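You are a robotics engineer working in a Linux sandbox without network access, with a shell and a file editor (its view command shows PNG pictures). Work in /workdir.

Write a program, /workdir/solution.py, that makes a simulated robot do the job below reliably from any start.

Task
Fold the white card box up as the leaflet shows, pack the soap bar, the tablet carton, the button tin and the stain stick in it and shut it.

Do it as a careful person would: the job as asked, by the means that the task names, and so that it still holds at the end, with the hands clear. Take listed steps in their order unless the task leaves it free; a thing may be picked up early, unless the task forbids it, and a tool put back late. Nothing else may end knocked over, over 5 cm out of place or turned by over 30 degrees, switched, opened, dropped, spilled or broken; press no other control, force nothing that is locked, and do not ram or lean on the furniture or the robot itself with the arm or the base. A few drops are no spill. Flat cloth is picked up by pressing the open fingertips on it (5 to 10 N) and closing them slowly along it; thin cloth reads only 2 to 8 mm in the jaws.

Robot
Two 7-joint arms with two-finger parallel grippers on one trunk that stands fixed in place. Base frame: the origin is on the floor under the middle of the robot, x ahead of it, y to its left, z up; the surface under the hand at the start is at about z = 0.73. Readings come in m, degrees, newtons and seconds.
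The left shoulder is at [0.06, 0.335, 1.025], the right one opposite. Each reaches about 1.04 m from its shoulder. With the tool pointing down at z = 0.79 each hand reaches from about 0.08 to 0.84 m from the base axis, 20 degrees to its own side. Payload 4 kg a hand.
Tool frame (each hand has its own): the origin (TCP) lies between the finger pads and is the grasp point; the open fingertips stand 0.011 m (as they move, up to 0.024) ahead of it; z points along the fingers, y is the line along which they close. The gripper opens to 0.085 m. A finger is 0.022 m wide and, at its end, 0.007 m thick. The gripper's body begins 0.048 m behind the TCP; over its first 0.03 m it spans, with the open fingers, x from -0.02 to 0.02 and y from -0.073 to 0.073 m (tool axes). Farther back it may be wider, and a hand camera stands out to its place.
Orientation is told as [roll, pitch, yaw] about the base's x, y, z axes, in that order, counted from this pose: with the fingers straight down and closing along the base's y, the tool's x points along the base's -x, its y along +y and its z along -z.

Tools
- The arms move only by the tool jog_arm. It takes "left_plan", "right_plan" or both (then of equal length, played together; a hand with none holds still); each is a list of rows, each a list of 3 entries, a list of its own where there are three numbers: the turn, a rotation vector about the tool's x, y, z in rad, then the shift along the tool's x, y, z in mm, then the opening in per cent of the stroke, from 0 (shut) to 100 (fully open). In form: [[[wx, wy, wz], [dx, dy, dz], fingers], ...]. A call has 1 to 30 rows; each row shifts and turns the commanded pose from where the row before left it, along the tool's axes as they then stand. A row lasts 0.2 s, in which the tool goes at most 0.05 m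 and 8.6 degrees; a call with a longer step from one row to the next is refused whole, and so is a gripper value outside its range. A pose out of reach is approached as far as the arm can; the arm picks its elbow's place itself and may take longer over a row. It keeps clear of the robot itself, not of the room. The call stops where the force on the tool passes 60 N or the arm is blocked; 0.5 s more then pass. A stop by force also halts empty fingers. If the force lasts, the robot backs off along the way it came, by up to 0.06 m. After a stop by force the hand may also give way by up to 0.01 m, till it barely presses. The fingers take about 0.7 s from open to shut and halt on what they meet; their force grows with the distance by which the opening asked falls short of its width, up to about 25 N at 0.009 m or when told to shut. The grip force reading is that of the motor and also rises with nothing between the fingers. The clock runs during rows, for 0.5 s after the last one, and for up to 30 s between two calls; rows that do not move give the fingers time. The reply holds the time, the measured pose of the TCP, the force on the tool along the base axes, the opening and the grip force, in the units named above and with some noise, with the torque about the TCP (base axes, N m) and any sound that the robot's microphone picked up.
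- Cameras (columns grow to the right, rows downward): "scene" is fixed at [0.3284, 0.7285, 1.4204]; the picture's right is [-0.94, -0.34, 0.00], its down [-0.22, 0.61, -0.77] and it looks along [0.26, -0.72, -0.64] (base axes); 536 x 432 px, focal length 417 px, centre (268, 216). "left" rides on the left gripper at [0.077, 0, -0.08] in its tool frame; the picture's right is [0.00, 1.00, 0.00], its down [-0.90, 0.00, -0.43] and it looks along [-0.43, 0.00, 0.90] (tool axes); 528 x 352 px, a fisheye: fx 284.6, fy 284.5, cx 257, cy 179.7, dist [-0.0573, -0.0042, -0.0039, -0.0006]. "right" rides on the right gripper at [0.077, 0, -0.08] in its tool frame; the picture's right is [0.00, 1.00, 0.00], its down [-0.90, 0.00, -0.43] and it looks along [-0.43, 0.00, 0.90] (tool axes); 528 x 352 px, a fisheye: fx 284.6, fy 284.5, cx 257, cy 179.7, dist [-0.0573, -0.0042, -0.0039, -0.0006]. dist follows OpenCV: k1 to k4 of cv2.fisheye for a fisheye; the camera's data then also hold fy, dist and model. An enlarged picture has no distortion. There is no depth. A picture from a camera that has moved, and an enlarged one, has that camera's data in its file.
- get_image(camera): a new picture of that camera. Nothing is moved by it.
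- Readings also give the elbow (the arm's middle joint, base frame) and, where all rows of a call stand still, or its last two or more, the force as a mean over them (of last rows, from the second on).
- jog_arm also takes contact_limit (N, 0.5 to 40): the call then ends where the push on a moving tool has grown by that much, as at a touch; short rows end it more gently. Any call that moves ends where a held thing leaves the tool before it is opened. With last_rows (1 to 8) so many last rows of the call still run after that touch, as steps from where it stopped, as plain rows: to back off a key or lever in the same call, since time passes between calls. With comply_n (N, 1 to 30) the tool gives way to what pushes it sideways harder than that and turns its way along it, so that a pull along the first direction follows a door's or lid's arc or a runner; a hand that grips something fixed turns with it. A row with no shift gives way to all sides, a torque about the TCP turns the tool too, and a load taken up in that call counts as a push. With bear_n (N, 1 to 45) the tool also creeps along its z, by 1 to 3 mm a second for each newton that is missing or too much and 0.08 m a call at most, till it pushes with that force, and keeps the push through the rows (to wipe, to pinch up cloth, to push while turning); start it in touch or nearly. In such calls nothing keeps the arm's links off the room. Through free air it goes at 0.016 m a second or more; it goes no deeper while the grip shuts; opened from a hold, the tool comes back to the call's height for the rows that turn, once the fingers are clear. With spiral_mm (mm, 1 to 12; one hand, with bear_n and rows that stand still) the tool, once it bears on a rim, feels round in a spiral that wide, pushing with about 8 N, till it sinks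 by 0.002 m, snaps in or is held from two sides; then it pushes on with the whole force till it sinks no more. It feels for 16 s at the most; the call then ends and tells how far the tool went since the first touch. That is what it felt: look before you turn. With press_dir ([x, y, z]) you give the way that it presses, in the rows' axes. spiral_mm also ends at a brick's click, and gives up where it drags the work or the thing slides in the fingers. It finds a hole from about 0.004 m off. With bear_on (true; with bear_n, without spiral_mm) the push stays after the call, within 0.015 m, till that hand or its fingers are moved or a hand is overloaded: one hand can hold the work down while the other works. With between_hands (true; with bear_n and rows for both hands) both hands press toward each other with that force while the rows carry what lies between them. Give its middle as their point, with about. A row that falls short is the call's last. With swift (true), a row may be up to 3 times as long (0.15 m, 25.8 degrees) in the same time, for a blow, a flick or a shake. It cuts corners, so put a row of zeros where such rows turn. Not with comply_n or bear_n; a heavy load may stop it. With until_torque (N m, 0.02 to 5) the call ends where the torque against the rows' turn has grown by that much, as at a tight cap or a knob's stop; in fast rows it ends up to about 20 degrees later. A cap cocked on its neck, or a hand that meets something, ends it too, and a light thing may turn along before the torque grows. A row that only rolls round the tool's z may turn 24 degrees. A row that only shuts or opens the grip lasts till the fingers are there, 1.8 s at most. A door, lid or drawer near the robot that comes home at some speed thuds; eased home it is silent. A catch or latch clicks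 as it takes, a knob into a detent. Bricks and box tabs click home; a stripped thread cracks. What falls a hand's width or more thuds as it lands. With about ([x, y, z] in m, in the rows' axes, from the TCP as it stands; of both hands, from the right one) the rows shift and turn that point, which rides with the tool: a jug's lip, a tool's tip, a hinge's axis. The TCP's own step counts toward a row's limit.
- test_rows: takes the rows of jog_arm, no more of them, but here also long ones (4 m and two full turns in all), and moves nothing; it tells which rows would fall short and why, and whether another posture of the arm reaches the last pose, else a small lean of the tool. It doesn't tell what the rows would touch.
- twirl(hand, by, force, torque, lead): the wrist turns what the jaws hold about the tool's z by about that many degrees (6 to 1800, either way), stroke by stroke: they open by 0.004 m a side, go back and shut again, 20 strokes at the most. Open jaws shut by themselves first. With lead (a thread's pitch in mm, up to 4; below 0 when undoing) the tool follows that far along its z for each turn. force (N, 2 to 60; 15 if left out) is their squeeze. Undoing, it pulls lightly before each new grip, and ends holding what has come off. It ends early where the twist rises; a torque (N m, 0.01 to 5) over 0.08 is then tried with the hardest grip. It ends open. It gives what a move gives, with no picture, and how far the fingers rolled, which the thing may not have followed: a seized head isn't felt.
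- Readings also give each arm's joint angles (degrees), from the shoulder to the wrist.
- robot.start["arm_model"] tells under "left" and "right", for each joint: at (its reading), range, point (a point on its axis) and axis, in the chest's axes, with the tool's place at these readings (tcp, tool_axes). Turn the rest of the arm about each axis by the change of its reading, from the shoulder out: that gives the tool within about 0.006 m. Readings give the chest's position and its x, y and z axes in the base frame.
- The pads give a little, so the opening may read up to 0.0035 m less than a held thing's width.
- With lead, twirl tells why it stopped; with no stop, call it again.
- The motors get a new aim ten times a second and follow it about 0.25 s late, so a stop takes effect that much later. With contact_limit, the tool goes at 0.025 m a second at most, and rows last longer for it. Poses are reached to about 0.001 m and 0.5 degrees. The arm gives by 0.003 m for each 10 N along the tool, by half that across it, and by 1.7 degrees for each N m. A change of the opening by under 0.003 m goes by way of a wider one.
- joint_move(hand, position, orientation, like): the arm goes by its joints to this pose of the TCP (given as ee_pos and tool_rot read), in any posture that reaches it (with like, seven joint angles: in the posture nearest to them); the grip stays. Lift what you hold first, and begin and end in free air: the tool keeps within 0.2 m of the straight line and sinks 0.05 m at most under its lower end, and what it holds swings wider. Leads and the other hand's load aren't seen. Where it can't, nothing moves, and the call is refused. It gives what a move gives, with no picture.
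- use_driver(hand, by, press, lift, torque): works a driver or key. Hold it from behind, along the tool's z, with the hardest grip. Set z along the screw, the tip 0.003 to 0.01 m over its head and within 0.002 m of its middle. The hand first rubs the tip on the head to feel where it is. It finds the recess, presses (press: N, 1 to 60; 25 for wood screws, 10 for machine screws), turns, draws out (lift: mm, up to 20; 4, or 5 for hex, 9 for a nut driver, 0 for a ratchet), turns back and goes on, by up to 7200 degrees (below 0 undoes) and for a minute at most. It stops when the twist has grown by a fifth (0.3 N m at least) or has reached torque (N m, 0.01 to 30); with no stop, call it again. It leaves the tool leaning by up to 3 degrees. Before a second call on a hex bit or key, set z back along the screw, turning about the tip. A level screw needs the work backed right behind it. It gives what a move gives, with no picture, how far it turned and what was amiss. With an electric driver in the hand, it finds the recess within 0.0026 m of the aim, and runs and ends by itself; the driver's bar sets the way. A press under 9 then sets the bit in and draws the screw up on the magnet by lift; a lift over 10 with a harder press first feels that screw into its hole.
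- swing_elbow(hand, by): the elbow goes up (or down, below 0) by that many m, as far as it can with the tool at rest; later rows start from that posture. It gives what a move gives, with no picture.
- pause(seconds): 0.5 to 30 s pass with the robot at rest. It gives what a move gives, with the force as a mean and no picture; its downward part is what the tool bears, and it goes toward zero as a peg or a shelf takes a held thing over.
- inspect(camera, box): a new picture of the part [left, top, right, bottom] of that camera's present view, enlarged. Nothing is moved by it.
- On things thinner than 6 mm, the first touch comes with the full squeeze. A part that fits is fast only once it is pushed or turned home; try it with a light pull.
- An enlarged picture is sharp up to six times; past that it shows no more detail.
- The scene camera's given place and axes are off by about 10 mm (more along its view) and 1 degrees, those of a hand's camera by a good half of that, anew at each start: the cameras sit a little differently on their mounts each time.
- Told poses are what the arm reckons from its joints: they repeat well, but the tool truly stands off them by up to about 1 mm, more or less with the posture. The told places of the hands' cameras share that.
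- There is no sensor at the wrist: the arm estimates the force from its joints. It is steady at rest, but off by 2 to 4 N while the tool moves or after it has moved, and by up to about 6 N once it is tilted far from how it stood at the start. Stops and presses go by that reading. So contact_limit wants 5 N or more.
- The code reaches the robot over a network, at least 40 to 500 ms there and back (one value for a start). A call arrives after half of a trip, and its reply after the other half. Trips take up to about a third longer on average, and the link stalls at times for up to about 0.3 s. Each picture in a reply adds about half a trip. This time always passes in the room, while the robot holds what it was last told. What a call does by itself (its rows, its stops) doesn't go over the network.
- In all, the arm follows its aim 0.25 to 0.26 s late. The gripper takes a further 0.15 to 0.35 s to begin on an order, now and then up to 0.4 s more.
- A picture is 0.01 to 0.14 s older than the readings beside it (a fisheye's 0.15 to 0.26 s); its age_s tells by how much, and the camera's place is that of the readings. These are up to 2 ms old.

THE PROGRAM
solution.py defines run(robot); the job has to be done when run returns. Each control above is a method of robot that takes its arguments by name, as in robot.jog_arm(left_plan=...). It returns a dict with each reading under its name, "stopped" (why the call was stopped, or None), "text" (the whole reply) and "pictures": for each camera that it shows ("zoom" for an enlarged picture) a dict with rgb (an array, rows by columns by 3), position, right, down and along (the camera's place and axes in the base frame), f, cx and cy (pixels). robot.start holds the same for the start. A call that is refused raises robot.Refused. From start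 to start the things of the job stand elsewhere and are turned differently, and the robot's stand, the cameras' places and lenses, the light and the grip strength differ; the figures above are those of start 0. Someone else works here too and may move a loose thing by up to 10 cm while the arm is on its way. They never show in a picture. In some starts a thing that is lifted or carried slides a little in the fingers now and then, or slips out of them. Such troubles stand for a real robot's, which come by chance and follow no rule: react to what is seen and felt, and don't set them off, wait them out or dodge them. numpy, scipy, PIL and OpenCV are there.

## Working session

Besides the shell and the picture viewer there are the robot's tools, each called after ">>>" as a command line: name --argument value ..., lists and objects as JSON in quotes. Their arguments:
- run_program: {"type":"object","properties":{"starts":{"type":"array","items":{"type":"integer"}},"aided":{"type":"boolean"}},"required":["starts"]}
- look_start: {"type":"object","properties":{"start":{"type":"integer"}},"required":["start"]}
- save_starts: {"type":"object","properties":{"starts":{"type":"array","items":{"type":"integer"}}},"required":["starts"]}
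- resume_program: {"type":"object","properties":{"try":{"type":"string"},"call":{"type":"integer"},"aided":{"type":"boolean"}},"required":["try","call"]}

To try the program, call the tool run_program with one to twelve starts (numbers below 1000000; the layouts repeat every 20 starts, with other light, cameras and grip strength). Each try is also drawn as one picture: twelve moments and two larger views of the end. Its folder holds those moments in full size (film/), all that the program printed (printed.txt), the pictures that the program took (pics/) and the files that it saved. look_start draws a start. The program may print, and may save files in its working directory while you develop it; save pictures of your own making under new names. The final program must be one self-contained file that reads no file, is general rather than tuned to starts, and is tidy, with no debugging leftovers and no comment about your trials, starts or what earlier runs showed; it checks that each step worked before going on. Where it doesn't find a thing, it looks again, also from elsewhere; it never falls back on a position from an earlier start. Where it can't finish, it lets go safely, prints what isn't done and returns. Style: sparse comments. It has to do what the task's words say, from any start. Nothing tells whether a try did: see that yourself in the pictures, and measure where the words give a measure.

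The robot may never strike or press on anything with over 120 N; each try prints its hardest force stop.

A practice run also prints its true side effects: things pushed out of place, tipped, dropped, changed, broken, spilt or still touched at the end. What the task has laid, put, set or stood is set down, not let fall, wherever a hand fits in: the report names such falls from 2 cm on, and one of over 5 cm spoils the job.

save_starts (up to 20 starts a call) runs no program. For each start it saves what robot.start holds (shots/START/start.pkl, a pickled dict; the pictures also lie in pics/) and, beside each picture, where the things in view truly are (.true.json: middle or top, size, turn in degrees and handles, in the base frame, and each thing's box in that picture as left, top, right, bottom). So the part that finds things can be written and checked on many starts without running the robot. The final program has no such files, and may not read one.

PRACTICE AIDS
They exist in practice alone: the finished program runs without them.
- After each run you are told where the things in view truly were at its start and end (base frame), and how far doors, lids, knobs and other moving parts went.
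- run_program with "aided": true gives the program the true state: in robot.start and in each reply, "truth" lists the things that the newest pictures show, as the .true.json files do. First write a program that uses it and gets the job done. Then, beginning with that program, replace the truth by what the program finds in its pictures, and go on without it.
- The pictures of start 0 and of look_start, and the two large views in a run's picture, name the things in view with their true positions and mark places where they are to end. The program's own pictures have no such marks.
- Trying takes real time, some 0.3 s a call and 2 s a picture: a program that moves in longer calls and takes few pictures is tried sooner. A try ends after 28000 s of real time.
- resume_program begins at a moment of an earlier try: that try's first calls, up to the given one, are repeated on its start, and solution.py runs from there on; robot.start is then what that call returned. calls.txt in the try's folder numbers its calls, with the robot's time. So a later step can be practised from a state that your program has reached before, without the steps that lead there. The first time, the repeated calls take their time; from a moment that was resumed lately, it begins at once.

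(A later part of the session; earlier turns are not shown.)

View /tmp/ends2.png

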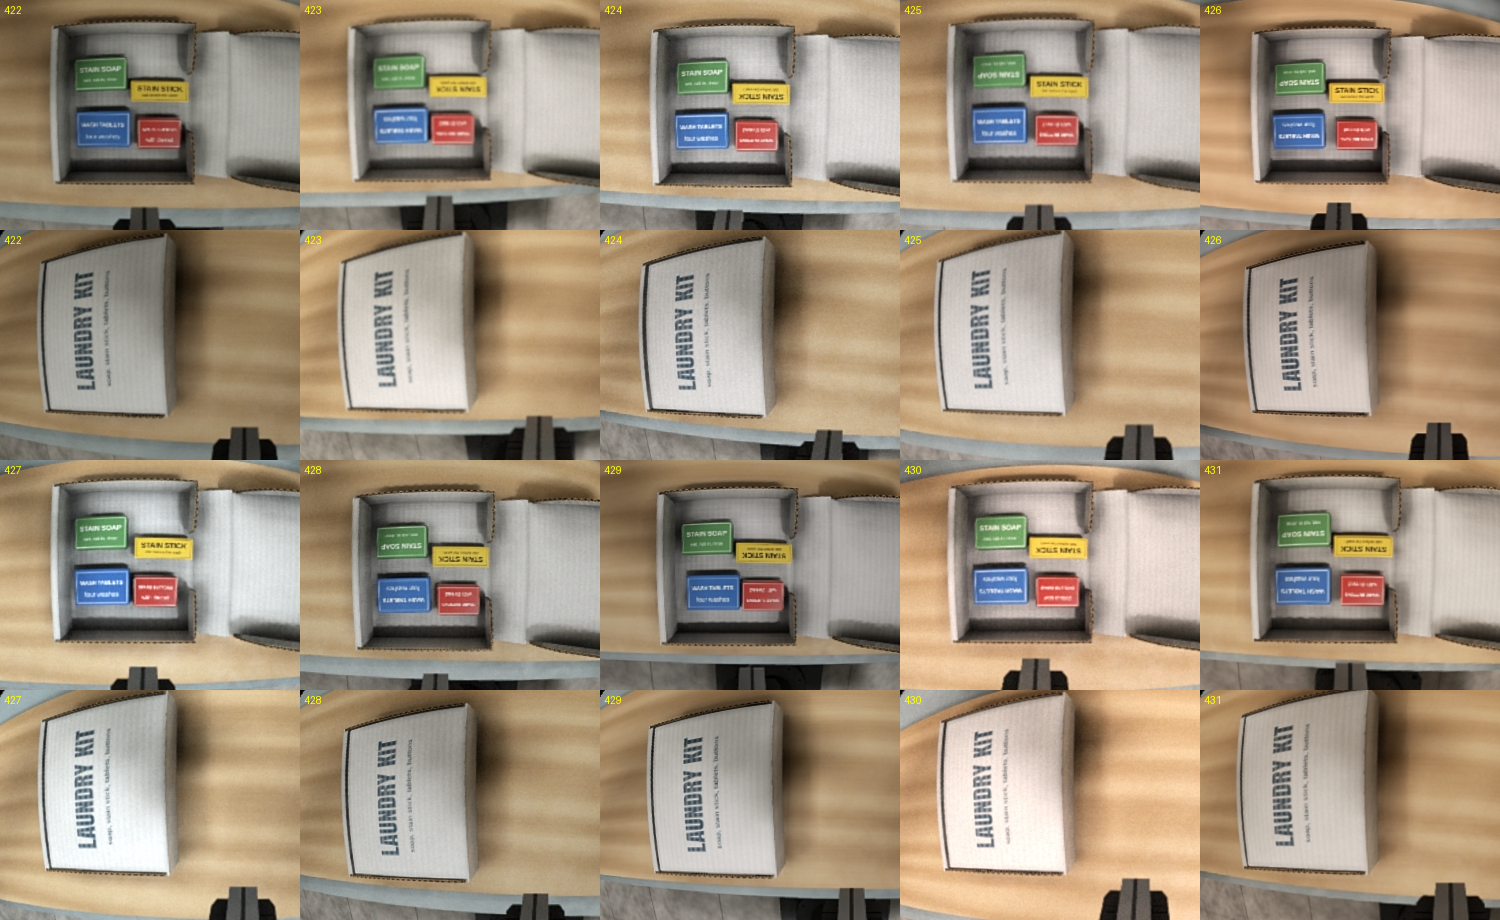

